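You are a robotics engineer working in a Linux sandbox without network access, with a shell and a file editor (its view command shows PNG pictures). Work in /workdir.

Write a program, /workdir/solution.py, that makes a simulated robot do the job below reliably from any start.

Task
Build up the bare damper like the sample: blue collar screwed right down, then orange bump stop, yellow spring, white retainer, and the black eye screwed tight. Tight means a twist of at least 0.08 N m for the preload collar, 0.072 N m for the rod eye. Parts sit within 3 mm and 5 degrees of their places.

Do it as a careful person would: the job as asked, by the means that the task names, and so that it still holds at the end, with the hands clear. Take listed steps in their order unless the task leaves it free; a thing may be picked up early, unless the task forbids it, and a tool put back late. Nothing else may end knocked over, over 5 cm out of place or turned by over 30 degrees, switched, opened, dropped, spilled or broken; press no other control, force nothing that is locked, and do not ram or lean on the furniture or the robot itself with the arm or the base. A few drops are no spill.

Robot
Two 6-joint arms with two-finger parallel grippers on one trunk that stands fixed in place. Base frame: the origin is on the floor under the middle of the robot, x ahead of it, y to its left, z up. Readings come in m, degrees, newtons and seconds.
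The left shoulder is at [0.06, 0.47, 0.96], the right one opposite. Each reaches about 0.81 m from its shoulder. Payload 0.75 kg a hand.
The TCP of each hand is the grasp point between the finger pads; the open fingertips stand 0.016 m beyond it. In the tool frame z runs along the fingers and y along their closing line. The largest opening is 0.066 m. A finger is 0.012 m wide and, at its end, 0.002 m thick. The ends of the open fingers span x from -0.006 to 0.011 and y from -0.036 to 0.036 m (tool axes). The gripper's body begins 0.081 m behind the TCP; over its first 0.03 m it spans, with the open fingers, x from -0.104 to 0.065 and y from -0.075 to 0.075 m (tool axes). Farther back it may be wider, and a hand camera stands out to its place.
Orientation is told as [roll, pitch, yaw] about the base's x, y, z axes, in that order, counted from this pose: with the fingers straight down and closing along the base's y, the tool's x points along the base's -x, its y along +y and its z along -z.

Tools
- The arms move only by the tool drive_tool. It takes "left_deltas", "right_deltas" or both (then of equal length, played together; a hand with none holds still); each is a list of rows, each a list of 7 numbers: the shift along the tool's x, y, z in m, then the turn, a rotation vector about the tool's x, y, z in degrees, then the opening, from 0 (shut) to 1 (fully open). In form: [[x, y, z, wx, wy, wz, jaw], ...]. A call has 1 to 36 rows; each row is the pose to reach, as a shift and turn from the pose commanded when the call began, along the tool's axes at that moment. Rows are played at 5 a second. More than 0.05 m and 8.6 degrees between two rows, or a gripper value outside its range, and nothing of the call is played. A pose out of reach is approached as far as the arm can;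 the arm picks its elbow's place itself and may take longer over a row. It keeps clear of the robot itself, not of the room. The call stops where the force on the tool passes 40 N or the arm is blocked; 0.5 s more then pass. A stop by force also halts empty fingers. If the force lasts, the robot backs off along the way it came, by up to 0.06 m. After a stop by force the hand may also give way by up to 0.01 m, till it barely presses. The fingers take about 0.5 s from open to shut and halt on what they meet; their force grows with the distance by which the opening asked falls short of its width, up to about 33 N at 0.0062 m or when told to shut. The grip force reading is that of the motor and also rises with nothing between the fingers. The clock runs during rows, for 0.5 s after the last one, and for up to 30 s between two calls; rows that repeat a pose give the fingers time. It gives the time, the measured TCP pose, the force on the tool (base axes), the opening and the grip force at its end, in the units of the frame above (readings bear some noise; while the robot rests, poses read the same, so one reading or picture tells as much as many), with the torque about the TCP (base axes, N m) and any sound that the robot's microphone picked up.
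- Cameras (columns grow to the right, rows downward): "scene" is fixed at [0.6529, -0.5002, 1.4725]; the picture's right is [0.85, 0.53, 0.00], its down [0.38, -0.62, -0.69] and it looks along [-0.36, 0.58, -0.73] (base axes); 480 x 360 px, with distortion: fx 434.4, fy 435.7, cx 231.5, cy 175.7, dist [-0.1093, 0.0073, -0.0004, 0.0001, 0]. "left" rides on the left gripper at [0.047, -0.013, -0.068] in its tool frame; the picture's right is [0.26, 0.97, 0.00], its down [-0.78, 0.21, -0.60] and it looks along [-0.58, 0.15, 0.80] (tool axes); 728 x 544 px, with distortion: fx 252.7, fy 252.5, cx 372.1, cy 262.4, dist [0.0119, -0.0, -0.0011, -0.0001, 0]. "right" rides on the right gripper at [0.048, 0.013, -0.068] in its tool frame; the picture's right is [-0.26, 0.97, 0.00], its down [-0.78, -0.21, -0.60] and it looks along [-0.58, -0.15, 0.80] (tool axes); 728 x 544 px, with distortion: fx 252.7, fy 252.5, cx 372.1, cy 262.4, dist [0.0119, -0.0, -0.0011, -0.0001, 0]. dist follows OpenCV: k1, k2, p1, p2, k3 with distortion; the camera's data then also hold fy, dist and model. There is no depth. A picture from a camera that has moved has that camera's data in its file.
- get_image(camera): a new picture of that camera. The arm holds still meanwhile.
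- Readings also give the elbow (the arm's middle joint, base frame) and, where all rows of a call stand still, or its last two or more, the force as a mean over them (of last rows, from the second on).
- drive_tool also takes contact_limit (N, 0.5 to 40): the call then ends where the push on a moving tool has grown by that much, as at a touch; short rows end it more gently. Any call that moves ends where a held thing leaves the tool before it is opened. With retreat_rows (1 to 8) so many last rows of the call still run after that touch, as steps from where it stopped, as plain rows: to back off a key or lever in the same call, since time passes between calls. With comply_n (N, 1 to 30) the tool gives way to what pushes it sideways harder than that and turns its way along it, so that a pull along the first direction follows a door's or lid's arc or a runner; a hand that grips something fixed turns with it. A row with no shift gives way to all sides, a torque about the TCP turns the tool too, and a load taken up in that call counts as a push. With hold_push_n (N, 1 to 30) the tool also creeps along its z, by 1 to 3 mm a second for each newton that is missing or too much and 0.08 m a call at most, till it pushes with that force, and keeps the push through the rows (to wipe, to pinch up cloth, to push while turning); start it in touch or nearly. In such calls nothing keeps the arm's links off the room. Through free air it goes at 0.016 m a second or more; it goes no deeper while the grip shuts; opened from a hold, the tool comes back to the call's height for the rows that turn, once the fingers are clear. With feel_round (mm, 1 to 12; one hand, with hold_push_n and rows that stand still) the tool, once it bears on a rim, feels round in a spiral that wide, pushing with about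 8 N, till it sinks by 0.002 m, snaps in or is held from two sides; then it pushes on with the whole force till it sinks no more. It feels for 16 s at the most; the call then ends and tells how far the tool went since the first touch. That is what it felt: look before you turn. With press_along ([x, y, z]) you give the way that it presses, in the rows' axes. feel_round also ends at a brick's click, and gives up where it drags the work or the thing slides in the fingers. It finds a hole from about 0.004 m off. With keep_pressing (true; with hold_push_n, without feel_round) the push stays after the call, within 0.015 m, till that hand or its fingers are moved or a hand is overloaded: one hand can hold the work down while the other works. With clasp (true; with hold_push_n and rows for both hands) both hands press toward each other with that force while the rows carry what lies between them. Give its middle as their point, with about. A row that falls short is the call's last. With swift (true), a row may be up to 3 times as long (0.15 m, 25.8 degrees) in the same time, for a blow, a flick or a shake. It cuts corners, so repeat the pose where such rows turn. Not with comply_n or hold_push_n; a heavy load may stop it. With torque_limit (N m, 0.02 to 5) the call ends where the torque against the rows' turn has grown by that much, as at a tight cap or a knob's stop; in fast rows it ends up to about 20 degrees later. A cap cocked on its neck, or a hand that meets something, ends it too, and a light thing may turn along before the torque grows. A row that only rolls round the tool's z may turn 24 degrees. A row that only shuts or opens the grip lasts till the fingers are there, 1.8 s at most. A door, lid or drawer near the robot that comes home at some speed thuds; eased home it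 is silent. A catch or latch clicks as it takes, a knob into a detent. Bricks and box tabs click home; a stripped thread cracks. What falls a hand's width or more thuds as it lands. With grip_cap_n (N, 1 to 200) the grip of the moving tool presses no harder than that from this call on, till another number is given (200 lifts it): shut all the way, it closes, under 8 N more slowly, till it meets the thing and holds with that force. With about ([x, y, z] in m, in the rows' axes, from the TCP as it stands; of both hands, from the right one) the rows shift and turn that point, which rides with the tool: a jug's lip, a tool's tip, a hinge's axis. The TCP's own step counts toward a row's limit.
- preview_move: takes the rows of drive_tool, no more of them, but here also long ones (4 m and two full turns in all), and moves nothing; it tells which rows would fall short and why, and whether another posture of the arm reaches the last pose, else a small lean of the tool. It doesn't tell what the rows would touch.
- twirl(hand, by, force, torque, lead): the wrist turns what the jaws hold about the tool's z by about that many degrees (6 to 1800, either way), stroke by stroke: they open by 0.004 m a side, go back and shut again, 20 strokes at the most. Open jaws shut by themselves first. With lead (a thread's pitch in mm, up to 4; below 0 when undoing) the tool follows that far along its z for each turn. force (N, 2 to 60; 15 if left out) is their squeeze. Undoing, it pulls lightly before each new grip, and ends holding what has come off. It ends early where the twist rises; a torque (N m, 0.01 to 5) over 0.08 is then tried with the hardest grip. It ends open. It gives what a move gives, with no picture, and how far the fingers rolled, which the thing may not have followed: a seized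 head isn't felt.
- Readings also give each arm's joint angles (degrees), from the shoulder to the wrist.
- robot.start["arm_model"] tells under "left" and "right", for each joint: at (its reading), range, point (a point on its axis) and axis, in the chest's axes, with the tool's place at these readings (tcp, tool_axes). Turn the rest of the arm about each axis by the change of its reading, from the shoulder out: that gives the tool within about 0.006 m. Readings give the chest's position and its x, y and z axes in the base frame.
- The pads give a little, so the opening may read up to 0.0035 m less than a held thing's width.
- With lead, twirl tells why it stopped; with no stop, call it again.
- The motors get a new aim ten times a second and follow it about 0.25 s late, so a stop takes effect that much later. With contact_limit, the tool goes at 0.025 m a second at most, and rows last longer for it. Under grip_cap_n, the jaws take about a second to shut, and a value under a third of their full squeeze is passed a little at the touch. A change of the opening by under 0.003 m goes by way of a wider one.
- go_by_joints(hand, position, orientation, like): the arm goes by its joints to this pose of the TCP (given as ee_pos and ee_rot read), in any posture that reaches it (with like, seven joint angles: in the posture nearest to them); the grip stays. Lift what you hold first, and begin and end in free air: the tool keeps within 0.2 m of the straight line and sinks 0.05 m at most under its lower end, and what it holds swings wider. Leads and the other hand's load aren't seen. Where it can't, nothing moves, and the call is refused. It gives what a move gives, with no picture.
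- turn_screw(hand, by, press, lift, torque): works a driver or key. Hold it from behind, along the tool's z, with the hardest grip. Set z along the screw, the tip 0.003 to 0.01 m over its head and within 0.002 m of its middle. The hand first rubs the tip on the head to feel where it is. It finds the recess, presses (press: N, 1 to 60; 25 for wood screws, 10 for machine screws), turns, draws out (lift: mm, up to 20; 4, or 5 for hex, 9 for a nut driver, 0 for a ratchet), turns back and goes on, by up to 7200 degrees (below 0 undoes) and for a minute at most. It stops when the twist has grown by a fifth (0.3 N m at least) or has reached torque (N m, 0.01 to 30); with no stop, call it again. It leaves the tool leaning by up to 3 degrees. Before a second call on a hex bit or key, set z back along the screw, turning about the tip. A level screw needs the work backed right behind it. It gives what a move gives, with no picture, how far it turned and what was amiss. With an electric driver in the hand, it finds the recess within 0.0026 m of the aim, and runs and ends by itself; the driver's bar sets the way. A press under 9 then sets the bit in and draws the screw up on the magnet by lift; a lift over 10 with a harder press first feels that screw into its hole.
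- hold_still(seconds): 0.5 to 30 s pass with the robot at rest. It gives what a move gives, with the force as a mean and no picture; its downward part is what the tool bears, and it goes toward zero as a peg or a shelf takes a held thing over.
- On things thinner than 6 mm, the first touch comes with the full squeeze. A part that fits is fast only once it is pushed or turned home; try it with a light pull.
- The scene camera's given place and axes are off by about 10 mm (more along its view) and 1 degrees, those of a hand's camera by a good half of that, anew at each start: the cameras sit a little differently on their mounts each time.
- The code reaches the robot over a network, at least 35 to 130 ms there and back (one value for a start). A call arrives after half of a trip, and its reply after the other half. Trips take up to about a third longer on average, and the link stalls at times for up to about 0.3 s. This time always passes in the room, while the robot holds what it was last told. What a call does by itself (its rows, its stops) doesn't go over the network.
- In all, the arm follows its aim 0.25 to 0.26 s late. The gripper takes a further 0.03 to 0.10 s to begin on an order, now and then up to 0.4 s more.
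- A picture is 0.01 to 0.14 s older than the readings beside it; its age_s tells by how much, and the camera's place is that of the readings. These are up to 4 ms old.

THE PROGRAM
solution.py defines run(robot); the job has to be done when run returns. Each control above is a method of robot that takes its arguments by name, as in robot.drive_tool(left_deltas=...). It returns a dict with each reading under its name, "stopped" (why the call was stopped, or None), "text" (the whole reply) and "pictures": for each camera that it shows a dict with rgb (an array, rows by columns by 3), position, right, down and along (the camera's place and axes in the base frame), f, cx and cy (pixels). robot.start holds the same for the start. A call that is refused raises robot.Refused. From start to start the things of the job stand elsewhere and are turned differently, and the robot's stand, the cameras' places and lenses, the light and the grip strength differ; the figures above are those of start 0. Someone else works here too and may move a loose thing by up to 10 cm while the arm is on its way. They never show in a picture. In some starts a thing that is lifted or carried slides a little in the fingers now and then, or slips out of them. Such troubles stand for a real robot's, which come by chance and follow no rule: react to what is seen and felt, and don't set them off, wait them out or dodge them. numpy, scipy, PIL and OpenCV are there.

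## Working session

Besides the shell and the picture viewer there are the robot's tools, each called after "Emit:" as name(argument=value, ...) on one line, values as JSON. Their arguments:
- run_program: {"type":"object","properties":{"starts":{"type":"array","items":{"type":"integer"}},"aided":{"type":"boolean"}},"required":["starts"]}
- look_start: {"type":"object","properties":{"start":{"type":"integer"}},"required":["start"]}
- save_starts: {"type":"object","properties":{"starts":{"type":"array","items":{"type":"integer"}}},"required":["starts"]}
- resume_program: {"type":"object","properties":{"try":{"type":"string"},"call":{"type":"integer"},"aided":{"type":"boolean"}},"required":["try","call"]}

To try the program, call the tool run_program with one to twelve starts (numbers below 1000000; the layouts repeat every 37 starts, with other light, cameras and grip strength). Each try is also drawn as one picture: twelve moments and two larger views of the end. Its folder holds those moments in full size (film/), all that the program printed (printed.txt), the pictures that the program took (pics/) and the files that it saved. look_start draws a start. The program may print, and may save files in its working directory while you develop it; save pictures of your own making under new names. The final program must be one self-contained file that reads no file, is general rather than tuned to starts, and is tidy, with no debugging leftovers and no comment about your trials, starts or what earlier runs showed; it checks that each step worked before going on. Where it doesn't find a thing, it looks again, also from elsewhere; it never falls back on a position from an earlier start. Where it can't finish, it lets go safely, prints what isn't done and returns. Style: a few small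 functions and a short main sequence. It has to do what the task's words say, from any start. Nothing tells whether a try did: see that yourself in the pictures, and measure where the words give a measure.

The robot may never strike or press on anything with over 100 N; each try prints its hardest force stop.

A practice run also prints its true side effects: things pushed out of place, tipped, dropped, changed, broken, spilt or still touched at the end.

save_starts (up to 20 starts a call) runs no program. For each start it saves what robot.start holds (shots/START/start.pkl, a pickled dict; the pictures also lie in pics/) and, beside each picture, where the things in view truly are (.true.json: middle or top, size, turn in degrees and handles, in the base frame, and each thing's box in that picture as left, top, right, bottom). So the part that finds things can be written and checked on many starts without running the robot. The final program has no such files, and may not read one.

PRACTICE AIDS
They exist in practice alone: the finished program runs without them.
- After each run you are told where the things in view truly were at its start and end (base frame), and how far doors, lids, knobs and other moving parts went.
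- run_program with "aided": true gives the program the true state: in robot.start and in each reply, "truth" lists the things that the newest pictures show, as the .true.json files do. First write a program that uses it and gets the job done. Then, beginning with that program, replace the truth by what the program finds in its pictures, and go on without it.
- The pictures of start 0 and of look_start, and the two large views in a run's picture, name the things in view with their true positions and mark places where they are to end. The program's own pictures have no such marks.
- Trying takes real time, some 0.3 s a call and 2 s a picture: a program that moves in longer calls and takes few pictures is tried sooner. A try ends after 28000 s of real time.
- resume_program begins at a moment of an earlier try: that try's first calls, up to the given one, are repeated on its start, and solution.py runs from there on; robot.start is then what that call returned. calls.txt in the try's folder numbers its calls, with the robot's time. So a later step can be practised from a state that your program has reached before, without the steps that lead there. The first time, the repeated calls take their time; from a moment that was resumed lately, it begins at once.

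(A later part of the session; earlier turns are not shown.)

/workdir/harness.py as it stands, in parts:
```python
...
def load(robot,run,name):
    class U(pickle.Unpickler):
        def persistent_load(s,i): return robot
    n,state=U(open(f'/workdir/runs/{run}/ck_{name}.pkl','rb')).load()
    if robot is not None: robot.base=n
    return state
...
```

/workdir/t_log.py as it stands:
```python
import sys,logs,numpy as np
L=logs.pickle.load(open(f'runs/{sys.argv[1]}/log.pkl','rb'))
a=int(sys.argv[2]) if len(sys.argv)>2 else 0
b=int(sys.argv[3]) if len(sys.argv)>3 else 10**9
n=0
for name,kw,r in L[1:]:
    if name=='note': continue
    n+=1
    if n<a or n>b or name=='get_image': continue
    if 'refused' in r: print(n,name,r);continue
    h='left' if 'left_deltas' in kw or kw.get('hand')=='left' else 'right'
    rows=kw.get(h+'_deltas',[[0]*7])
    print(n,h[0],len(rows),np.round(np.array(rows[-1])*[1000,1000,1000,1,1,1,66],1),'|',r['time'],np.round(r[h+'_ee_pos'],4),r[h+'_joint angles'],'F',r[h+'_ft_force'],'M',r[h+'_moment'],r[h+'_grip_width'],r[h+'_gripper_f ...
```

Emit:
run_program(starts=[87,95,96,97,98,99,100,101], aided=true)

```text
start 87: the program ran to its end; ended at 933 s after 472 calls; force stops 0; side effects: none; picture: runs/037_start87/film.png
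truly, at the start (base frame, m): bump stop middle [0.402, -0.03, 0.756], turned 52.0 degrees; coil spring middle [0.365, 0.157, 0.787], turned 107.0 degrees; spring retainer middle [0.553, -0.203, 0.754], turned 110.0 degrees; preload collar middle [0.382, 0.067, 0.754], turned -24.0 degrees; rod eye middle [0.493, -0.184, 0.765], turned -98.0 degrees; wheel nut middle [0.442, 0.216, 0.78], turned -75.0 degrees; wheel nut middle [0.41, 0.247, 0.78], turned -25.0 degrees; hub carrier middle [0.445, 0.216, 0.766], turned -75.0 degrees; hub carrier middle [0.411, 0.25, 0.766], turned -25.0 degrees; model shock absorber middle [0.482, 0.178, 0.757], turned -45.0 degrees; model shock absorber middle [0.507, 0.153, 0.757], turned -45.0 degrees; shock absorber rod middle [0.5, 0.196, 0.757], slid to -0.0 (shut 0.0, open 0.011); tester switch middle [0.516, 0.247, 0.78], slid to 0.0 (shut 0.0, open 0.01); shock absorber rod middle [0.525, 0.171, 0.757], slid to -0.0 (shut 0.0, open 0.011); tester knob middle [0.541, 0.265, 0.782], turned to 45.0 degrees (shut 0.0, open 135.0); drive shaft middle [0.402, 0.345, 0.753], turned -49.0 degrees
truly, at the end (base frame, m): bump stop middle [0.477, -0.003, 0.844], turned 77.0 degrees; coil spring middle [0.478, -0.004, 0.833], turned 110.0 degrees; spring retainer middle [0.478, -0.003, 0.869], turned 132.0 degrees; preload collar middle [0.477, -0.004, 0.791], turned -113.0 degrees; rod eye middle [0.477, -0.004, 0.889], turned 142.0 degrees; drive shaft middle [0.402, 0.345, 0.753], turned -49.0 degrees; drive shaft middle [0.417, 0.361, 0.753], turned -39.0 degrees; gearbox cover middle [0.332, 0.57, 0.761], turned -139.0 degrees; hub carrier middle [0.411, 0.25, 0.766], turned -25.0 degrees; model rear wing middle [0.488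, 0.417, 0.781], turned 39.0 degrees; hub carrier middle [0.445, 0.216, 0.766], turned -75.0 degrees; tester knob middle [0.541, 0.265, 0.782], turned to 45.0 degrees (shut 0.0, open 135.0); nine volt battery middle [0.564, 0.311, 0.778], turned -45.0 degrees; model shock absorber middle [0.482, 0.178, 0.757], turned -45.0 degrees; servo tester middle [0.549, 0.273, 0.763], turned -45.0 degrees
truly, parts that move: shock absorber rod slides from 0 (shut) to 11 (open) mm: -0 at the start, -0 to -0 on the way, -0 at the end; tester switch slides from 0 (shut) to 10 (open) mm: 0 at the start, 0 to 0 on the way, 0 at the end; tester knob turns from 0 (shut) to 135 (open) degrees: 45 at the start, 45 to 45 on the way, 45 at the end; top desk cabinet drawer slides from 0 (shut) to 315 (open) mm: 0 at the start, 0 to 0 on the way, 0 at the end; servo arm turns from -70 (shut) to 70 (open) degrees: 20 at the start, 20 to 20 on the way, 20 at the end
!! call 41 blue collar: it is not where it was hand z0.794 T[457 103 754] y-34 t0
collar T[477  -4 791] y-113 t0 | stop T[477  -3 844] y77 t0 | spring T[478  -4 833] y110 t0 | retainer T[478  -3 869] y132 t0 | eye T[477  -4 889] y142 t0

start 95: the program ran to its end; ended at 735 s after 384 calls; force stops 0; side effects: none; picture: runs/037_start95/film.png
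truly, at the start (base frame, m): bump stop middle [0.396, -0.04, 0.756], turned 58.0 degrees; coil spring middle [0.527, 0.005, 0.787], turned 13.0 degrees; spring retainer middle [0.387, -0.286, 0.754], turned -89.0 degrees; preload collar middle [0.45, -0.013, 0.754], turned -172.0 degrees; rod eye middle [0.421, -0.093, 0.765], turned 41.0 degrees; hub carrier middle [0.618, 0.088, 0.766], turned -120.0 degrees; hub carrier middle [0.618, 0.136, 0.766], turned -70.0 degrees; model shock absorber middle [0.617, 0.035, 0.757], turned -90.0 degrees; model shock absorber middle [0.617, 0.0, 0.757], turned -90.0 degrees; shock absorber rod middle [0.642, 0.035, 0.757], slid to -0.0 (shut 0.0, open 0.011); shock absorber rod middle [0.642, 0.0, 0.757], slid to -0.0 (shut 0.0, open 0.011); cooling head middle [0.46, -0.505, 0.764], turned -90.0 degrees; tester switch middle [0.69, 0.06, 0.78], slid to 0.0 (shut 0.0, open 0.01); wide model wheel middle [0.63, -0.29, 0.776], turned -90.0 degrees; narrow model wheel middle [0.625, -0.185, 0.771], turned -40.0 degrees
truly, at the end (base frame, m): bump stop middle [0.485, -0.09, 0.844], turned 77.0 degrees; coil spring middle [0.486, -0.09, 0.833], turned 46.0 degrees; spring retainer middle [0.485, -0.09, 0.869], turned -153.0 degrees; preload collar middle [0.485, -0.09, 0.791], turned -120.0 degrees; rod eye middle [0.485, -0.09, 0.889], turned -9.0 degrees; cooling head middle [0.46, -0.505, 0.764], turned -90.0 degrees; silencer middle [0.565, -0.478, 0.757], turned -90.0 degrees
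truly, parts that move: shock absorber rod slides from 0 (shut) to 11 (open) mm: -0 at the start, -0 to -0 on the way, -0 at the end; tester switch slides from 0 (shut) to 10 (open) mm: 0 at the start, 0 to 0 on the way, 0 at the end; tester knob turns from 0 (shut) to 135 (open) degrees: 45 at the start, 45 to 45 on the way, 45 at the end; servo arm turns from -70 (shut) to 70 (open) degrees: 20 at the start, 20 to 20 on the way, 20 at the end; top desk cabinet drawer slides from 0 (shut) to 315 (open) mm: 0 at the start, 0 to 0 on the way, 0 at the end; second desk cabinet drawer slides from 0 (shut) to 315 (open) mm: 0 at the start, 0 to 0 on the way, 0 at the end
collar T[485 -90 791] y-120 t0 | stop T[485 -90 844] y77 t0 | spring T[486 -90 833] y46 t0 | retainer T[485 -90 869] y-153 t0 | eye T[485 -90 889] y-9 t0

start 96: the program ran to its end; ended at 799 s after 400 calls; force stops 0; side effects: none; picture: runs/037_start96/film.png
truly, at the start (base frame, m): bump stop middle [0.374, -0.023, 0.756], turned -14.0 degrees; coil spring middle [0.416, 0.154, 0.787], turned 173.0 degrees; spring retainer middle [0.476, -0.089, 0.754], turned -112.0 degrees; preload collar middle [0.463, 0.082, 0.754], turned -30.0 degrees; rod eye middle [0.416, -0.083, 0.765], turned 36.0 degrees; wheel nut middle [0.41, 0.247, 0.78], turned -25.0 degrees; wheel nut middle [0.442, 0.216, 0.78], turned -75.0 degrees; hub carrier middle [0.411, 0.25, 0.766], turned -25.0 degrees; hub carrier middle [0.445, 0.216, 0.766], turned -75.0 degrees; model shock absorber middle [0.482, 0.178, 0.757], turned -45.0 degrees; shock absorber rod middle [0.5, 0.196, 0.757], slid to -0.0 (shut 0.0, open 0.011); model shock absorber middle [0.507, 0.153, 0.757], turned -45.0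 degrees; tester switch middle [0.516, 0.247, 0.78], slid to 0.0 (shut 0.0, open 0.01); shock absorber rod middle [0.525, 0.171, 0.757], slid to -0.0 (shut 0.0, open 0.011); drive shaft middle [0.402, 0.345, 0.753], turned -49.0 degrees; tester knob middle [0.541, 0.265, 0.782], turned to 45.0 degrees (shut 0.0, open 135.0)
truly, at the end (base frame, m): bump stop middle [0.477, -0.004, 0.844], turned -77.0 degrees; coil spring middle [0.478, -0.003, 0.833], turned 158.0 degrees; spring retainer middle [0.477, -0.003, 0.869], turned -132.0 degrees; preload collar middle [0.477, -0.004, 0.791], turned -99.0 degrees; rod eye middle [0.477, -0.004, 0.889], turned -94.0 degrees; drive shaft middle [0.402, 0.345, 0.753], turned -49.0 degrees; drive shaft middle [0.417, 0.361, 0.753], turned -39.0 degrees; gearbox cover middle [0.332, 0.57, 0.761], turned -139.0 degrees; model rear wing middle [0.488, 0.417, 0.781], turned 39.0 degrees; hub carrier middle [0.411, 0.25, 0.766], turned -25.0 degrees; hub carrier middle [0.445, 0.216, 0.766], turned -75.0 degrees; tester switch middle [0.516, 0.247, 0.78], slid to 0.0 (shut 0.0, open 0.01); tester knob middle [0.541, 0.265, 0.782], turned to 45.0 degrees (shut 0.0, open 135.0); nine volt battery middle [0.564, 0.311, 0.778], turned -45.0 degrees; model shock absorber middle [0.482, 0.178, 0.757], turned -45.0 degrees; shock absorber rod middle [0.5, 0.196, 0.757], slid to -0.0 (shut 0.0, open 0.011)
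truly, parts that move: shock absorber rod slides from 0 (shut) to 11 (open) mm: -0 at the start, -0 to -0 on the way, -0 at the end; tester switch slides from 0 (shut) to 10 (open) mm: 0 at the start, 0 to 0 on the way, 0 at the end; tester knob turns from 0 (shut) to 135 (open) degrees: 45 at the start, 45 to 45 on the way, 45 at the end; servo arm turns from -70 (shut) to 70 (open) degrees: 20 at the start, 20 to 20 on the way, 20 at the end
collar T[477  -4 791] y-99 t0 | stop T[477  -4 844] y-77 t0 | spring T[478  -3 833] y158 t0 | retainer T[477  -3 869] y-132 t0 | eye T[477  -4 889] y-94 t0

start 97: the program ran to its end; ended at 1809 s after 843 calls; force stops 0; side effects: damper was pushed out of place; picture: runs/037_start97/film.png
truly, at the start (base frame, m): bump stop middle [0.279, -0.078, 0.756], turned -144.0 degrees; coil spring middle [0.414, -0.019, 0.787], turned -21.0 degrees; spring retainer middle [0.416, -0.278, 0.754], turned 140.0 degrees; preload collar middle [0.465, -0.157, 0.754], turned -109.0 degrees; rod eye middle [0.31, -0.114, 0.765], turned -83.0 degrees; wheel nut middle [0.515, -0.01, 0.78], turned -120.0 degrees; hub carrier middle [0.518, 0.036, 0.766], turned -70.0 degrees; hub carrier middle [0.517, -0.012, 0.766], turned -120.0 degrees; model shock absorber middle [0.517, -0.065, 0.757], turned -90.0 degrees; model shock absorber middle [0.517, -0.1, 0.757], turned -90.0 degrees; shock absorber rod middle [0.542, -0.065, 0.757], slid to -0.0 (shut 0.0, open 0.011); shock absorber rod middle [0.542, -0.1, 0.757], slid to -0.0 (shut 0.0, open 0.011); tester switch middle [0.59, -0.04, 0.78], slid to 0.0 (shut 0.0, open 0.01); drive shaft middle [0.578, 0.11, 0.753], turned -94.0 degrees; tester knob middle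 [0.62, -0.045, 0.782], turned to 45.0 degrees (shut 0.0, open 135.0); drive shaft middle [0.6, 0.11, 0.753], turned -84.0 degrees
truly, at the end (base frame, m): bump stop middle [0.279, -0.078, 0.756], turned -144.0 degrees; coil spring middle [0.414, -0.019, 0.787], turned -21.0 degrees; spring retainer middle [0.416, -0.278, 0.754], turned 140.0 degrees; preload collar middle [0.385, -0.191, 0.79], turned 180.0 degrees; rod eye middle [0.31, -0.114, 0.765], turned -83.0 degrees; cooling head middle [0.36, -0.605, 0.764], turned -90.0 degrees; wide model wheel middle [0.53, -0.39, 0.776], turned -90.0 degrees; narrow model wheel middle [0.525, -0.285, 0.771], turned -40.0 degrees; silencer middle [0.465, -0.578, 0.757], turned -90.0 degrees; cylinder liner middle [0.34, -0.675, 0.755], turned -90.0 degrees
truly, parts that move: shock absorber rod slides from 0 (shut) to 11 (open) mm: -0 at the start, -0 to -0 on the way, -0 at the end; tester switch slides from 0 (shut) to 10 (open) mm: 0 at the start, 0 to 0 on the way, 0 at the end; tester knob turns from 0 (shut) to 135 (open) degrees: 45 at the start, 45 to 45 on the way, 45 at the end; servo arm turns from -70 (shut) to 70 (open) degrees: 20 at the start, 20 to 20 on the way, 20 at the end
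!! call 54 blue collar: it slipped out of the fingers hand z0.9424 T[583 -99 756] y73 t178
!! call 317 blue collar: it does not get tight hand z0.8086 T[ 385 -191  791] y-155 t180
!! call 430 blue collar: it does not get tight hand z0.8079 T[ 386 -190  791] y-126 t179
!! call 555 blue collar: it does not get tight hand z0.8082 T[ 386 -190  791] y83 t180
!! call 682 blue collar: it does not get tight hand z0.8072 T[ 386 -190  791] y-66 t180
!! call 807 blue collar: it does not get tight hand z0.8076 T[ 385 -191  791] y-180 t180
collar T[ 385 -191  790] y180 t180 | stop T[279 -78 756] y-144 t0 | spring T[414 -19 787] y-21 t0 | retainer T[ 416 -278  754] y140 t0 | eye T[ 310 -114  765] y-83 t0

start 98: the program ran to its end; ended at 889 s after 395 calls; force stops 0; side effects: none; picture: runs/037_start98/film.png
truly, at the start (base frame, m): bump stop middle [0.353, 0.089, 0.756], turned 113.0 degrees; coil spring middle [0.483, 0.073, 0.787], turned 74.0 degrees; spring retainer middle [0.334, -0.091, 0.754], turned -169.0 degrees; preload collar middle [0.389, 0.026, 0.754], turned -133.0 degrees; rod eye middle [0.321, -0.223, 0.765], turned 22.0 degrees; hub carrier middle [0.567, 0.139, 0.766], turned -120.0 degrees; model shock absorber middle [0.567, 0.085, 0.757], turned -90.0 degrees; model shock absorber middle [0.567, 0.05, 0.757], turned -90.0 degrees; hub carrier middle [0.568, 0.186, 0.766], turned -70.0 degrees; shock absorber rod middle [0.592, 0.085, 0.757], slid to -0.0 (shut 0.0, open 0.011); shock absorber rod middle [0.592, 0.05, 0.757], slid to -0.0 (shut 0.0, open 0.011); tester switch middle [0.64, 0.11, 0.78], slid to 0.0 (shut 0.0, open 0.01); tester knob middle [0.67, 0.105, 0.782], turned to 45.0 degrees (shut 0.0, open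 135.0); narrow model wheel middle [0.575, -0.135, 0.771], turned -40.0 degrees; wide model wheel middle [0.58, -0.24, 0.776], turned -90.0 degrees; drive shaft middle [0.628, 0.26, 0.753], turned -94.0 degrees
truly, at the end (base frame, m): bump stop middle [0.435, -0.04, 0.844], turned 127.0 degrees; coil spring middle [0.435, -0.04, 0.833], turned 66.0 degrees; spring retainer middle [0.435, -0.04, 0.869], turned -179.0 degrees; preload collar middle [0.435, -0.04, 0.791], turned 153.0 degrees; rod eye middle [0.435, -0.04, 0.889], turned 156.0 degrees; cooling head middle [0.41, -0.455, 0.764], turned -90.0 degrees; silencer middle [0.515, -0.428, 0.757], turned -90.0 degrees
truly, parts that move: shock absorber rod slides from 0 (shut) to 11 (open) mm: -0 at the start, -0 to -0 on the way, -0 at the end; tester switch slides from 0 (shut) to 10 (open) mm: 0 at the start, 0 to 0 on the way, 0 at the end; tester knob turns from 0 (shut) to 135 (open) degrees: 45 at the start, 45 to 45 on the way, 45 at the end; servo arm turns from -70 (shut) to 70 (open) degrees: 20 at the start, 20 to 20 on the way, 20 at the end; top desk cabinet drawer slides from 0 (shut) to 315 (open) mm: 0 at the start, 0 to 0 on the way, 0 at the end
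!! call 41 blue collar: it is not where it was hand z0.798 T[323 -43 754] y-152 t0
collar T[435 -40 791] y153 t0 | stop T[435 -40 844] y127 t0 | spring T[435 -40 833] y66 t0 | retainer T[435 -40 869] y-179 t0 | eye T[435 -40 889] y156 t0

start 99: the program ran to its end; ended at 876 s after 440 calls; force stops 0; side effects: none; picture: runs/037_start99/film.png
truly, at the start (base frame, m): bump stop middle [0.399, 0.018, 0.756], turned 0.0 degrees; coil spring middle [0.4, 0.089, 0.787], turned 121.0 degrees; spring retainer middle [0.419, -0.122, 0.754], turned 54.0 degrees; preload collar middle [0.512, 0.054, 0.754], turned -176.0 degrees; rod eye middle [0.344, 0.046, 0.765], turned 157.0 degrees; narrow model wheel middle [0.625, -0.135, 0.771], turned -40.0 degrees; wide model wheel middle [0.63, -0.24, 0.776], turned -90.0 degrees; model shock absorber middle [0.617, 0.05, 0.757], turned -90.0 degrees; model shock absorber middle [0.617, 0.085, 0.757], turned -90.0 degrees; shock absorber rod middle [0.642, 0.05, 0.757], slid to -0.0 (shut 0.0, open 0.011)
truly, at the end (base frame, m): bump stop middle [0.485, -0.04, 0.844], turned 23.0 degrees; coil spring middle [0.486, -0.04, 0.833], turned 97.0 degrees; spring retainer middle [0.485, -0.04, 0.869], turned 37.0 degrees; preload collar middle [0.485, -0.04, 0.791], turned 64.0 degrees; rod eye middle [0.485, -0.04, 0.889], turned -60.0 degrees; cooling head middle [0.46, -0.455, 0.764], turned -90.0 degrees; cylinder liner middle [0.44, -0.525, 0.755], turned -90.0 degrees; silencer middle [0.565, -0.428, 0.757], turned -90.0 degrees
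truly, parts that move: shock absorber rod slides from 0 (shut) to 11 (open) mm: -0 at the start, -0 to -0 on the way, -0 at the end; tester switch slides from 0 (shut) to 10 (open) mm: 0 at the start, 0 to 0 on the way, 0 at the end; tester knob turns from 0 (shut) to 135 (open) degrees: 45 at the start, 45 to 45 on the way, 45 at the end; servo arm turns from -70 (shut) to 70 (open) degrees: 20 at the start, 20 to 20 on the way, 20 at the end; top desk cabinet drawer slides from 0 (shut) to 315 (open) mm: 0 at the start, 0 to 0 on the way, 0 at the end
collar T[485 -40 791] y64 t0 | stop T[485 -40 844] y23 t0 | spring T[486 -40 833] y97 t0 | retainer T[485 -40 869] y37 t0 | eye T[485 -40 889] y-60 t0

start 100: the program ran to its end; ended at 846 s after 403 calls; force stops 0; side effects: none; picture: runs/037_start100/film.png
truly, at the start (base frame, m): bump stop middle [0.349, 0.142, 0.756], turned -134.0 degrees; coil spring middle [0.392, 0.102, 0.787], turned -80.0 degrees; spring retainer middle [0.447, -0.148, 0.754], turned -3.0 degrees; preload collar middle [0.489, 0.117, 0.754], turned 145.0 degrees; rod eye middle [0.345, -0.061, 0.765], turned -64.0 degrees; hub carrier middle [0.617, 0.139, 0.766], turned -120.0 degrees; hub carrier middle [0.618, 0.186, 0.766], turned -70.0 degrees; model shock absorber middle [0.617, 0.085, 0.757], turned -90.0 degrees; model shock absorber middle [0.617, 0.05, 0.757], turned -90.0 degrees; shock absorber rod middle [0.642, 0.085, 0.757], slid to -0.0 (shut 0.0, open 0.011); shock absorber rod middle [0.642, 0.05, 0.757], slid to -0.0 (shut 0.0, open 0.011); tester switch middle [0.69, 0.11, 0.78], slid to 0.0 (shut 0.0, open 0.01)
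truly, at the end (base frame, m): bump stop middle [0.485, -0.04, 0.844], turned -58.0 degrees; coil spring middle [0.485, -0.039, 0.833], turned -98.0 degrees; spring retainer middle [0.485, -0.04, 0.869], turned -14.0 degrees; preload collar middle [0.485, -0.04, 0.791], turned 111.0 degrees; rod eye middle [0.485, -0.04, 0.889], turned 91.0 degrees; cooling head middle [0.46, -0.455, 0.764], turned -90.0 degrees; silencer middle [0.565, -0.428, 0.757], turned -90.0 degrees
truly, parts that move: shock absorber rod slides from 0 (shut) to 11 (open) mm: -0 at the start, -0 to -0 on the way, -0 at the end; tester switch slides from 0 (shut) to 10 (open) mm: 0 at the start, 0 to 0 on the way, 0 at the end; tester knob turns from 0 (shut) to 135 (open) degrees: 45 at the start, 45 to 45 on the way, 45 at the end; servo arm turns from -70 (shut) to 70 (open) degrees: 20 at the start, 20 to 20 on the way, 20 at the end; top desk cabinet drawer slides from 0 (shut) to 315 (open) mm: 0 at the start, 0 to 0 on the way, 0 at the end; second desk cabinet drawer slides from 0 (shut) to 315 (open) mm: 0 at the start, 0 to 0 on the way, 0 at the end
collar T[485 -40 791] y111 t0 | stop T[485 -40 844] y-58 t0 | spring T[485 -39 833] y-98 t0 | retainer T[485 -40 869] y-14 t0 | eye T[485 -40 889] y91 t0

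start 101: the program ran to its end; ended at 801 s after 397 calls; force stops 0; side effects: none; picture: runs/037_start101/film.png
truly, at the start (base frame, m): bump stop middle [0.307, 0.192, 0.756], turned 72.0 degrees; coil spring middle [0.414, 0.142, 0.787], turned -91.0 degrees; spring retainer middle [0.369, -0.143, 0.754], turned -96.0 degrees; preload collar middle [0.337, 0.096, 0.754], turned -67.0 degrees; rod eye middle [0.39, -0.06, 0.765], turned -79.0 degrees; hub carrier middle [0.568, 0.238, 0.766], turned -120.0 degrees; hub carrier middle [0.568, 0.286, 0.766], turned -70.0 degrees; model shock absorber middle [0.567, 0.185, 0.757], turned -90.0 degrees; model shock absorber middle [0.567, 0.15, 0.757], turned -90.0 degrees; shock absorber rod middle [0.592, 0.185, 0.757], slid to -0.0 (shut 0.0, open 0.011); shock absorber rod middle [0.592, 0.15, 0.757], slid to -0.0 (shut 0.0, open 0.011); tester switch middle [0.64, 0.21, 0.78], slid to 0.0 (shut 0.0, open 0.01); tester knob middle [0.67, 0.205, 0.782], turned to 45.0 degrees (shut 0.0, open 135.0); drive shaft middle [0.628, 0.36, 0.753], turned -94.0 degrees; narrow model wheel middle [0.575, -0.035, 0.771], turned -40.0 degrees; wide model wheel middle [0.58, -0.14, 0.776], turned -90.0 degrees
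truly, at the end (base frame, m): bump stop middle [0.435, 0.06, 0.844], turned 151.0 degrees; coil spring middle [0.436, 0.061, 0.833], turned -102.0 degrees; spring retainer middle [0.435, 0.06, 0.869], turned -91.0 degrees; preload collar middle [0.435, 0.06, 0.791], turned -91.0 degrees; rod eye middle [0.435, 0.06, 0.889], turned -162.0 degrees; cooling head middle [0.41, -0.355, 0.764], turned -90.0 degrees; cylinder liner middle [0.39, -0.425, 0.755], turned -90.0 degrees; silencer middle [0.515, -0.328, 0.757], turned -90.0 degrees; wheel nut middle [0.565, 0.24, 0.78], turned -120.0 degrees; hub carrier middle [0.568, 0.286, 0.766], turned -70.0 degrees; hub carrier middle [0.568, 0.238, 0.766], turned -120.0 degrees
truly, parts that move: shock absorber rod slides from 0 (shut) to 11 (open) mm: -0 at the start, -0 to -0 on the way, -0 at the end; tester switch slides from 0 (shut) to 10 (open) mm: 0 at the start, 0 to 0 on the way, 0 at the end; tester knob turns from 0 (shut) to 135 (open) degrees: 45 at the start, 45 to 45 on the way, 45 at the end; servo arm turns from -70 (shut) to 70 (open) degrees: 20 at the start, 20 to 20 on the way, 20 at the end; top desk cabinet drawer slides from 0 (shut) to 315 (open) mm: 0 at the start, 0 to 0 on the way, 0 at the end
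collar T[435  60 791] y-91 t0 | stop T[435  60 844] y151 t0 | spring T[436  61 833] y-102 t0 | retainer T[435  60 869] y-91 t0 | eye T[435  60 889] y-162 t0
```

```bash
cd /workdir; sed -n 1,75p runs/037_start97/dbg.txt | cut -c1-170; python t_log.py 037_start97 44 56 | cut -c1-250; cat runs/037_start97/printed.txt | head -30 | cut -c1-300
```

```text
  stock blue collar 0.95 E[0.  8.  0.3] t0/0
  stock orange bump stop 1.0 E[2. 2. 0.] t0/0
  stock yellow spring 0.88 E[1. 5. 0.] t0/0
  stock white retainer 1.0 E[4.  6.  0.5] t0/0
  stock black rod eye 0.86 E[2. 4. 0.] t0/0
== checkpoint survey call 34
blue collar plan 4.06 right 25 158 [-34.  26.]
  place [1.] E[-0.3  7.5 -1. ] t0/0
  place [1. 1.] E[-0.3  7.3 -0.9] t0/0
  place [1. 1. 1.] E[-0.3  7.4 -0.9] t0/0
  grip [-1.3 -0.6 -0.4 -3.5 -1.9 -1.1] 0.0323
  in hand -0.7 [-0.6  0.3 -0.2] -0.5 E[-0.4  6.7 -1.8] t1/0
  in hand -4.7 [-0.8 -1.  -4.6] -5.1 E[ 3.5  4.1 -0.9] t1/0
The blue collar: it slipped out of the fingers.
!! call 54 blue collar: it slipped out of the fingers hand z0.9424 T[583 -99 756] y73 t178
  stock blue collar 0.64 E[-3.   9.   0.3] t180/0
  stock orange bump stop 1.0 E[1. 3. 0.] t0/0
  stock yellow spring 0.8 E[1. 5. 0.] t0/0
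  stock white retainer 1.0 E[3.  6.  0.5] t0/0
  stock black rod eye 0.87 E[2. 4. 0.] t0/0
blue collar plan 4.97 right 25 81 [-34.  26.]
  place [0.99] E[ 0.9 10.1 -1. ] t180/0
  place [0.99 0.97] E[ 0.8 10.2 -1. ] t180/0
  place [0.98 0.97 0.98] E[ 0.6 10.  -0.5] t180/0
  grip [-0.1  0.5  0.5  1.2 -2.2  4. ] 0.0332
  in hand 0.3 [ 0.5  0.1 -0.1] 0.4 E[ 0.5 10.  -1.5] t180/0
  in hand -0.2 [-0.  -0.8 -0.1] 0.3 E[4.2 3.9 0.1] t180/0
  in hand 0.3 [ 0.5 -0.1 -0.1] 0.2 E[ 3.5  4.8 -0.5] t180/0
  peck [0. 0.] [ 0.4  1.4 90.1] [ 0.1 -0.5 83.5]
  down [ 0.6 -0.5 40. ] T[ 385 -191  795] y-16 t180
  stroke 0 0 [ 0.5 -0.4 36.8] 30 4.2 0.0332  T[ 386 -190  792] y-46 t179
  stroke 1 0 [-0.9  1.4 38.9] 59 4.1 0.032  T[ 386 -190  790] y-96 t180
  stroke 2 0 [ 0.   0.9 40.4] 60 3.9 0.0322  T[ 386 -190  791] y-156 t179
  stroke 3 0 [-0.4  0.7 40.4] 60 3.7 0.0321  T[ 385 -190  791] y145 t179
  stroke 4 0 [-1.2  0.8 39.8] 60 3.6 0.0319  T[ 385 -191  791] y85 t180
  stroke 5 0 [-0.6  0.6 40.1] 60 3.4 0.0321  T[ 385 -190  791] y26 t179
  stroke 6 0 [-0.5  0.4 40.1] 59 3.2 0.032  T[ 385 -190  791] y-34 t180
  stroke 7 0 [-1.2  0.7 40.9] 60 3.1 0.032  T[ 385 -190  791] y-95 t179
  stroke 8 0 [-0.5  0.2 40.1] 59 2.9 0.0321  T[ 385 -190  791] y-154 t180
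  stroke 9 0 [-1.1  0.4 39.5] 60 2.7 0.0321  T[ 385 -191  791] y145 t179
  stroke 10 0 [-0.1  0.4 39.4] 60 2.6 0.0322  T[ 385 -190  791] y86 t179
  stroke 11 0 [-0.5  0.5 40.2] 60 2.4 0.032  T[ 385 -191  791] y25 t179
  stroke 12 0 [-1.   1.7 38.7] 60 2.2 0.0321  T[ 385 -190  791] y-35 t179
  stroke 13 0 [-0.6  0.7 38.9] 60 2.1 0.0319  T[ 385 -190  791] y-95 t180
  stroke 14 0 [ 0.2  0.8 39.3] 60 1.9 0.0318  T[ 385 -190  791] y-155 t179
  stroke 15 0 [-1.2  1.  37.4] 60 1.7 0.0322  T[ 386 -190  791] y145 t180
  stroke 16 0 [-0.4  0.2 38.9] 60 1.6 0.0323  T[ 385 -191  791] y85 t179
  stroke 17 0 [-1.   1.  37.4] 60 1.4 0.0321  T[ 385 -191  791] y25 t179
  stroke 18 0 [-0.8  1.3 37.7] 60 1.2 0.032  T[ 386 -190  791] y-35 t180
  stroke 19 0 [-0.7  0.5 38.1] 60 1.1 0.0322  T[ 385 -190  791] y-96 t180
  stroke 20 0 [ 0.1  0.4 38.4] 60 0.9 0.0325  T[ 385 -190  791] y-155 t179
  stroke 21 0 [-0.8  1.  37.9] 60 0.7 0.0322  T[ 386 -190  791] y145 t180
  stroke 22 0 [-0.2  0.7 37.1] 60 0.6 0.0324  T[ 385 -190  791] y85 t179
  stroke 23 0 [-1.1  1.  36.5] 60 0.4 0.0319  T[ 385 -190  791] y25 t179
  stroke 24 0 [-1.   1.4 36.8] 60 0.2 0.032  T[ 385 -190  791] y-35 t180
  stroke 25 0 [-1.2  1.4 36.3] 60 0.1 0.0323  T[ 386 -190  791] y-96 t180
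  stroke 26 0 [-1.9  1.4 36.6] 60 -0.1 0.032  T[ 385 -190  791] y-156 t179
  stroke 27 0 [-0.7  1.1 37.3] 60 -0.3 0.0322  T[ 385 -190  791] y145 t179
  stroke 28 0 [-1.   1.2 36.3] 60 -0.4 0.0324  T[ 385 -190  791] y85 t180
  stroke 29 0 [-0.6  1.2 35.7] 59 -0.6 0.0322  T[ 386 -190  791] y25 t179
  stroke 30 0 [-0.4  0.9 35.9] 60 -0.8 0.0323  T[ 386 -190  791] y-34 t180
  stroke 31 0 [-0.6  0.6 36.8] 60 -0.9 0.0321  T[ 385 -190  791] y-95 t179
  stroke 32 0 [-0.5  1.  36.9] 60 -1.1 0.0321  T[ 385 -190  791] y-155 t179
  stroke 33 0 [-1.3  1.2 37. ] 60 -1.3 0.0322  T[ 385 -190  791] y145 t179
  stroke 34 0 [-0.2  0.4 36.3] 60 -1.4 0.0324  T[ 385 -190  791] y86 t180
  stroke 35 0 [-0.5  1.  35.7] 59 -1.6 0.0322  T[ 385 -190  791] y26 t180
  stroke 36 0 [-1.   1.6 36.9] 60 -1.8 0.0323  T[ 385 -190  791] y-35 t179
  stroke 37 0 [-0.7  0.6 36.7] 60 -1.9 0.0324  T[ 385 -190  791] y-95 t180
  stroke 38 0 [-0.7  0.5 36.4] 60 -2.1 0.0322  T[ 385 -190  791] y-154 t179
  stroke 39 0 [-0.6  1.2 36.6] 60 -2.2 0.0322  T[ 386 -190  791] y146 t180
  stroke 40 0 [-0.1  0.2 36.2] 60 -2.4 0.0319  T[ 385 -191  791] y85 t179
  stroke 41 0 [-0.4  0.9 36.3] 60 -2.6 0.0323  T[ 385 -190  791] y25 t179
  stroke 42 0 [-1.3  1.4 36. ] 60 -2.7 0.0321  T[ 385 -190  791] y-35 t179
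  stroke 43 0 [-0.1  0.4 35.9] 60 -2.9 0.0321  T[ 385 -190  791] y-95 t180
  stroke 44 0 [-0.9  1.2 36.3] 60 -3.1 0.0321  T[ 386 -190  791] y-155 t180
44 r 3 [ 3.5 -3.2  1.9  0.3  0.2 -0.1 51.6] | 115.0 [ 0.466 -0.16   0.773] [29.6, 58.9, 0.0, 53.2, 20.3, 86.5, -130.5] F [-14.4, -6.9, 4.9] M [-0.14, 0.12, 0.12] 0.052 0.1  
45 r 2 [ 0.  0.  0.  0. -0.  0.  0.] | 116.2 [ 0.468 -0.159  0.773] [29.5, 59.1, 0.0, 52.8, 20.4, 86.5, -130.4] F [-13.9, -8.2, 4.7] M [0.07, 0.02, -0.05] 0.0323 27.7  
46 r 9 [-20.3  -3.3 -51.9   1.9   1.7  -0.6   0. ] | 118.6 [ 0.47  -0.16   0.805] [29.3, 56.2, 0.0, 52.1, 20.3, 89.6, -128.9] F [6.7, 4.2, -5.2] M [0.08, 0.02, -0.08] 0.0323 27.9  
48 r 8 [ -58.7    5.5 -117.8   -1.1   -0.7    0.4    0. ] | 121.0 [ 0.471 -0.162  0.951] [29.2, 49.9, 0.0, 36.0, 21.4, 110.5, -121.2] F [-10.9, -6.2, -4.8] M [0.07, -0.23, -0.12] 0.032 26.8  
49 r 36 [-47.5  67.2  45.7  69.1   0.5 148.    0. ] | 128.8 [ 0.385 -0.198  0.94 ] [49.2, 8.6, 0.0, 105.9, -24.5, 55.5, 69.1] F [-5.5, -7.3, -1.2] M [0.23, -0.08, 0.1] 0.0319 27.1  
50 r 1 [-0.5  0.4 -0.8  0.2 -0.2  0.4  0. ] | 129.6 [ 0.385 -0.198  0.941] [49.4, 8.6, 0.0, 105.7, -24.8, 55.8, 70.0] F [-5.6, -7.7, -1.7] M [0.25, -0.05, 0.08] 0.0319 27.0  
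51 r 4 [10.9 -1.6 21.9  0.2  0.1 -0.3  0. ] | 131.0 [ 0.385 -0.197  0.921] [49.5, 10.5, 0.0, 107.6, -26.5, 52.5, 72.1] F [1.0, 0.7, 4.3] M [-0.22, 0.15, -0.14] 0.0319 27.4  
53 r 2 [-18.4   1.8 -40.   -1.6  -0.9   0.6   0. ] | 132.3 [ 0.384 -0.198  0.946] [49.6, 8.5, 0.0, 104.8, -24.8, 57.2, 69.6] F [0.5, -0.7, -5.5] M [0.18, -0.16, 0.1] 0.0319 27.0  
54 r 36 [ -65.3   45.6   36.6  -71.4    2.7 -147.8    0. ] | 135.4 [ 0.406 -0.185  0.942] [39.4, 7.6, 0.0, 106.4, 0.0, 43.7, 1.3] F [4.9, 4.3, 0.8] M [-0.11, 0.14, -0.07] 0.0 19.5 stopped in row 13 (right hand): the held thing left the tool; the comm
55 r 2 [ 0. -0.  0.  0. -0. -0. 16.] | 136.4 [ 0.406 -0.185  0.942] [39.5, 7.6, 0.0, 106.5, -0.4, 43.7, 1.8] F [5.0, 4.3, 1.4] M [-0.17, 0.13, 0.05] 0.0161 0.0  
56 r 12 [ 104.3   42.7 -127.2   12.4    8.6   35.2   66. ] | 139.4 [ 0.264 -0.24   1.019] [56.2, -14.2, 0.0, 114.3, -12.5, 72.9, 58.4] F [4.3, 5.7, 0.3] M [0.25, -0.06, 0.05] 0.0656 0.0  
!! call 54 blue collar: it slipped out of the fingers hand z0.9424 T[583 -99 756] y73 t178
!! call 317 blue collar: it does not get tight hand z0.8086 T[ 385 -191  791] y-155 t180
!! call 430 blue collar: it does not get tight hand z0.8079 T[ 386 -190  791] y-126 t179
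!! call 555 blue collar: it does not get tight hand z0.8082 T[ 386 -190  791] y83 t180
!! call 682 blue collar: it does not get tight hand z0.8072 T[ 386 -190  791] y-66 t180
!! call 807 blue collar: it does not get tight hand z0.8076 T[ 385 -191  791] y-180 t180
collar T[ 385 -191  790] y180 t180 | stop T[279 -78 756] y-144 t0 | spring T[414 -19 787] y-21 t0 | retainer T[ 416 -278  754] y140 t0 | eye T[ 310 -114  765] y-83 t0
```

View /workdir/runs/037_start97/film.png

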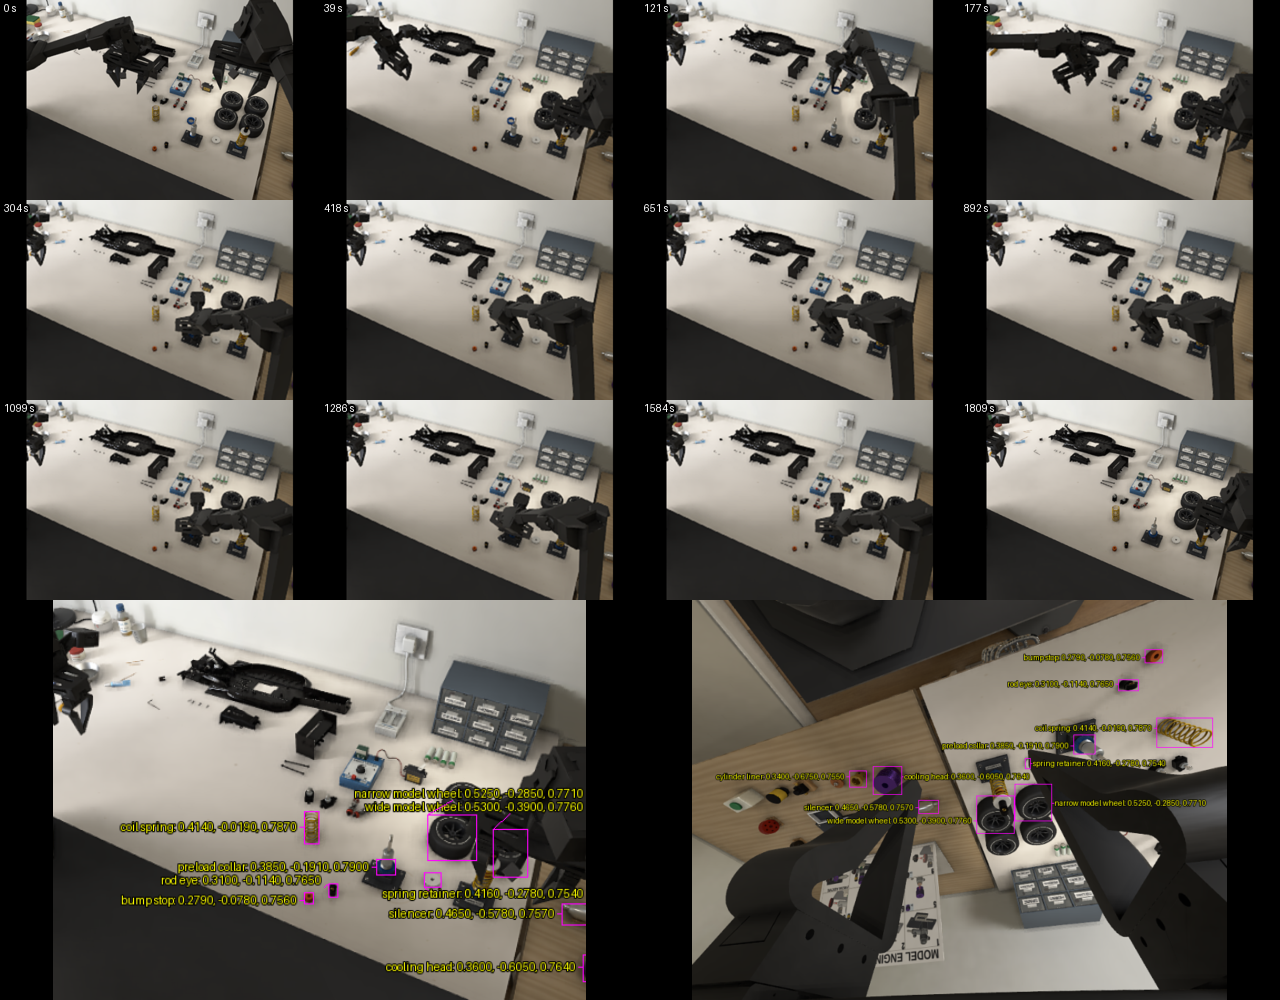

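```bash
cd /workdir && python - <<'EOF'
import pickle,numpy as np
L=pickle.load(open('runs/037_start97/log.pkl','rb'));n=0;last={}
for name,kw,r in L[1:]:
    if name=='note': continue
    n+=1
    for t in r.get('truth') or []:
        if 'shock absorber' in t['name'] and 'rod' not in t['name'] or 'damper' in t['name'] or (t['name']=='preload collar' and n<100):
            k=(t['name'],tuple(np.round(t['centre'],3)),round(t['yaw']),t.get('tilt'))
            if k not in last: last[k]=n;print(n,name,k)
EOF
grep -h "^!!" runs/0[23]*/dbg.txt | sed -E 's/call [0-9]+ //; s/ hand z.*( t[0-9]+)$/\1/' | sort | uniq -c | sort -rn | head -40; ls -d runs/0[23]* | wc -l
```

```text
1 drive_tool ('preload collar', (np.float64(0.465), np.float64(-0.157), np.float64(0.754)), -109, 0)
2 drive_tool ('model shock absorber', (np.float64(0.517), np.float64(-0.1), np.float64(0.757)), -90, 0)
2 drive_tool ('model shock absorber', (np.float64(0.517), np.float64(-0.065), np.float64(0.757)), -90, 0)
45 drive_tool ('preload collar', (np.float64(0.466), np.float64(-0.157), np.float64(0.755)), -110, 0)
46 drive_tool ('preload collar', (np.float64(0.469), np.float64(-0.156), np.float64(0.787)), -110, 1)
48 drive_tool ('preload collar', (np.float64(0.469), np.float64(-0.156), np.float64(0.93)), -113, 1)
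49 drive_tool ('preload collar', (np.float64(0.382), np.float64(-0.191), np.float64(0.921)), 85, 1)
50 drive_tool ('preload collar', (np.float64(0.382), np.float64(-0.19), np.float64(0.922)), 84, 1)
51 drive_tool ('preload collar', (np.float64(0.383), np.float64(-0.19), np.float64(0.902)), 84, 1)
53 drive_tool ('preload collar', (np.float64(0.382), np.float64(-0.19), np.float64(0.927)), 84, 1)
54 drive_tool ('preload collar', (np.float64(0.583), np.float64(-0.099), np.float64(0.756)), 73, 178)
55 drive_tool ('preload collar', (np.float64(0.583), np.float64(-0.1), np.float64(0.754)), 69, 180)
96 drive_tool ('model shock absorber', (np.float64(0.517), np.float64(-0.1), np.float64(0.76)), -90, 5)
98 drive_tool ('model shock absorber', (np.float64(0.516), np.float64(-0.091), np.float64(0.765)), -102, 26)
99 drive_tool ('model shock absorber', (np.float64(0.515), np.float64(-0.085), np.float64(0.757)), -123, 45)
     12 !! blue collar: it is not where it was t0
     10 !! white retainer: it is not where it was t0
     10 !! black rod eye: it is not where it was t0
      7 !! yellow spring: it slid in the fingers t0
      5 !! white retainer: no hand can bring it to the damper t180
      5 !! black rod eye: it is not in the fingers t89
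      4 !! blue collar: it does not get tight t180
      3 !! orange bump stop: the hand met something t0
      3 !! orange bump stop: it is not where it was t0
      3 !! black rod eye: it slipped out of the fingers t0
      2 !! orange bump stop: it is not in the fingers t3
      1 !! white retainer: it slipped out of the fingers t180
      1 !! white retainer: it is not in the fingers t0
      1 !! white retainer: it does not come down to its seat t0
      1 !! orange bump stop: the hand met something t1
      1 !! orange bump stop: it is not in the fingers t1
      1 !! orange bump stop: it is not in the fingers t0
      1 !! blue collar: it slipped out of the fingers t178
      1 !! blue collar: it is not in the fingers t0
      1 !! blue collar: it does not get tight t179
      1 !! black rod eye: it was not found t0
      1 !! black rod eye: it does not get tight t0
91
```

```bash
cd /workdir && grep -H "^!!" runs/0[23]*/dbg.txt | grep -v "not where it was" | cut -c6-140 | awk -F: '{k=$1; c[k]++; if (c[k]<=2) print}'; echo; for r in 029 030 031 032 033 034 035 036 037; do echo -n "$r: "; ls -d runs/${r}_* | wc -l; done; grep -H "in hand" runs/03[0-7]*/dbg.txt | awk '{ if ($4>1.9 || $4<-1.9) print }' | cut -c6-130
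```

```text
025_start11/dbg.txt:!! call 135 blue collar: it is not in the fingers hand z0.8168 T[485  10 791] y79 t0
025_start4/dbg.txt:!! call 269 black rod eye: it is not in the fingers hand z0.9053 T[543 145 757] y52 t89
025_start4/dbg.txt:!! call 312 black rod eye: it is not in the fingers hand z0.8962 T[543 145 757] y52 t89
025_start8/dbg.txt:!! call 159 orange bump stop: the hand met something hand z0.7648 T[294  52 756] y118 t0
026_start10/dbg.txt:!! call 190 yellow spring: it slid in the fingers hand z0.8128 T[402 -53 787] y-101 t0
026_start10/dbg.txt:!! call 247 yellow spring: it slid in the fingers hand z0.8312 T[402 -54 787] y-101 t0
026_start2/dbg.txt:!! call 199 orange bump stop: the hand met something hand z0.7709 T[360 106 756] y-28 t0
026_start2/dbg.txt:!! call 385 white retainer: it slipped out of the fingers hand z0.9227 T[602  56 754] y-11 t180
026_start30/dbg.txt:!! call 191 orange bump stop: the hand met something hand z0.8857 T[435  10 874] y95 t1
026_start4/dbg.txt:!! call 154 orange bump stop: it is not in the fingers hand z0.8681 T[435 -90 875] y89 t3
026_start4/dbg.txt:!! call 197 orange bump stop: it is not in the fingers hand z0.8572 T[435 -90 874] y89 t3
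026_start6/dbg.txt:!! call 233 yellow spring: it slid in the fingers hand z0.8308 T[464   4 787] y109 t0
026_start6/dbg.txt:!! call 296 yellow spring: it slid in the fingers hand z0.8276 T[460   2 787] y109 t0
027_start2/dbg.txt:!! call 254 orange bump stop: it is not in the fingers hand z0.8654 T[485  10 844] y21 t0
027_start23/dbg.txt:!! call 337 white retainer: it is not in the fingers hand z0.7918 T[ 262 -184  754] y-126 t0
030_start38/dbg.txt:!! call 180 yellow spring: it slid in the fingers hand z0.8315 T[484 153 787] y-38 t0
033_start68/dbg.txt:!! call 217 yellow spring: it slid in the fingers hand z0.8285 T[506 128 787] y83 t0
033_start73/dbg.txt:!! call 403 black rod eye: it does not get tight hand z0.9131 T[ 435 -140  889] y151 t0
034_start39/dbg.txt:!! call 202 orange bump stop: the hand met something hand z0.7707 T[359 104 756] y-28 t0
034_start77/dbg.txt:!! call 433 black rod eye: it slipped out of the fingers hand z0.9115 T[435 -90 889] y-91 t0
034_start77/dbg.txt:!! call 521 black rod eye: it slipped out of the fingers hand z0.9106 T[435 -90 889] y-98 t0
034_start78/dbg.txt:!! call 394 black rod eye: it slipped out of the fingers hand z0.9082 T[435 -90 889] y-56 t0
035_start83/dbg.txt:!! call 363 white retainer: it does not come down to its seat hand z0.8888 T[485 -40 870] y-135 t0
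035_start85/dbg.txt:!! call 191 yellow spring: it slid in the fingers hand z0.8349 T[398 214 787] y128 t0
037_start97/dbg.txt:!! call 54 blue collar: it slipped out of the fingers hand z0.9424 T[583 -99 756] y73 t178
037_start97/dbg.txt:!! call 317 blue collar: it does not get tight hand z0.8086 T[ 385 -191  791] y-155 t180

029: 4
030: 8
031: 2
032: 1
033: 8
034: 8
035: 8
036: 8
037: 8
030_start38/dbg.txt:  in hand -13.0 [  0.3   0.5 -13.9] -13.3 E[-1.1  2.1  2.6] t1/1
030_start40/dbg.txt:  in hand -7.0 [ 1.   0.8 -7.7] -8.0 E[ 4.1 -6.  -7.9] t0/0
030_start40/dbg.txt:  in hand 6.5 [ 1.9 -0.4  6.6] -1.4 E[ 1.2 -4.2 -1.4] t1/1
030_start42/dbg.txt:  in hand 2.1 [0.6 0.4 1.3] 1.6 E[-2.6  0.5 -0.8] t0/0
030_start46/dbg.txt:  in hand 2.1 [ 1.6 -0.3  0.7] 1.0 E[ 2.4  0.  -0.7] t1/1
030_start46/dbg.txt:  in hand 2.5 [ 0.5 -0.4  2.5] 0.9 E[ 1.9 -1.  -0.3] t0/0
030_start66/dbg.txt:  in hand -2.8 [ 1.3  0.2 -3.8] -3.4 E[ 1.8  0.5 -1. ] t2/1
033_start68/dbg.txt:  in hand -2.9 [ 0.2  0.2 -3. ] -2.4 E[ 7.1  0.9 -4.9] t1/1
033_start68/dbg.txt:  in hand 3.1 [0.2 0.2 3. ] 0.6 E[7.5 2.8 0.3] t0/0
033_start68/dbg.txt:  in hand -16.5 [  0.4  -0.2 -15.6] -15.4 E[ 5.6  0.8 -0.2] t1/2
033_start69/dbg.txt:  in hand 2.6 [0.4 1.3 2.1] 1.6 E[ 3.6 -2.8 -1. ] t2/0
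033_start72/dbg.txt:  in hand -3.0 [ 1.   0.2 -3.8] -2.4 E[ 5.7  1.4 -1.4] t0/0
033_start73/dbg.txt:  in hand 3.1 [ 1.4 -0.4  1.4] 0.9 E[ 2.8 -2.  -0.5] t0/0
034_start39/dbg.txt:  in hand 2.6 [ 1.3 -0.3  1.5] 2.7 E[ 3.1 -3.7 -1.4] t0/1
034_start39/dbg.txt:  in hand -3.5 [ 0.1 -0.6 -3. ] -1.2 E[-0.4 -4.9  2.7] t0/0
034_start66/dbg.txt:  in hand 2.0 [ 0.7 -0.3  1.9] 1.3 E[1.3 0.2 1.1] t0/0
034_start77/dbg.txt:  in hand -2.8 [-0.4 -0.9 -2.7] -2.8 E[ 1.5 -3.1 -1. ] t1/2
034_start78/dbg.txt:  in hand 2.3 [0.4 0.  2. ] 1.3 E[ 6.2  4.  -2. ] t1/2
034_start78/dbg.txt:  in hand 2.6 [ 0.6 -0.9  1.8] 2.2 E[ 5.9  2.6 -2.2] t1/0
034_start78/dbg.txt:  in hand -3.5 [ 0.7 -0.4 -5.4] -3.2 E[ 6.7  2.5 -2.6] t0/0
035_start80/dbg.txt:  in hand -3.5 [-0.5  0.1 -2.7] -2.2 E[-2.8  1.9  2.7] t1/0
035_start81/dbg.txt:  in hand 2.1 [-0.2 -0.5  2.1] 2.0 E[ 4.  -0.8 -2. ] t2/2
035_start85/dbg.txt:  in hand -19.5 [  0.9  -1.2 -21.2] -21.2 E[-1.8  1.  -6.8] t1/1
036_start88/dbg.txt:  in hand 2.6 [ 1.6 -0.2  1.1] 1.0 E[ 5.4  4.  -3.4] t1/1
036_start90/dbg.txt:  in hand 3.8 [-0.4 -0.   4.4] 1.0 E[-7.5  1.1 -0.9] t1/1
036_start93/dbg.txt:  in hand 2.6 [1.1 0.4 1.2] 1.3 E[ 5.6 -0.5 -0.6] t1/0
036_start94/dbg.txt:  in hand 3.6 [3.4 0.3 2.3] 1.8 E[-0.2  2.4 -1.9] t1/0
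037_start97/dbg.txt:  in hand -4.7 [-0.8 -1.  -4.6] -5.1 E[ 3.5  4.1 -0.9] t1/0
037_start98/dbg.txt:  in hand -2.4 [-0.3 -0.  -2. ] -0.3 E[-2.8  1.4 -0. ] t0/0
```

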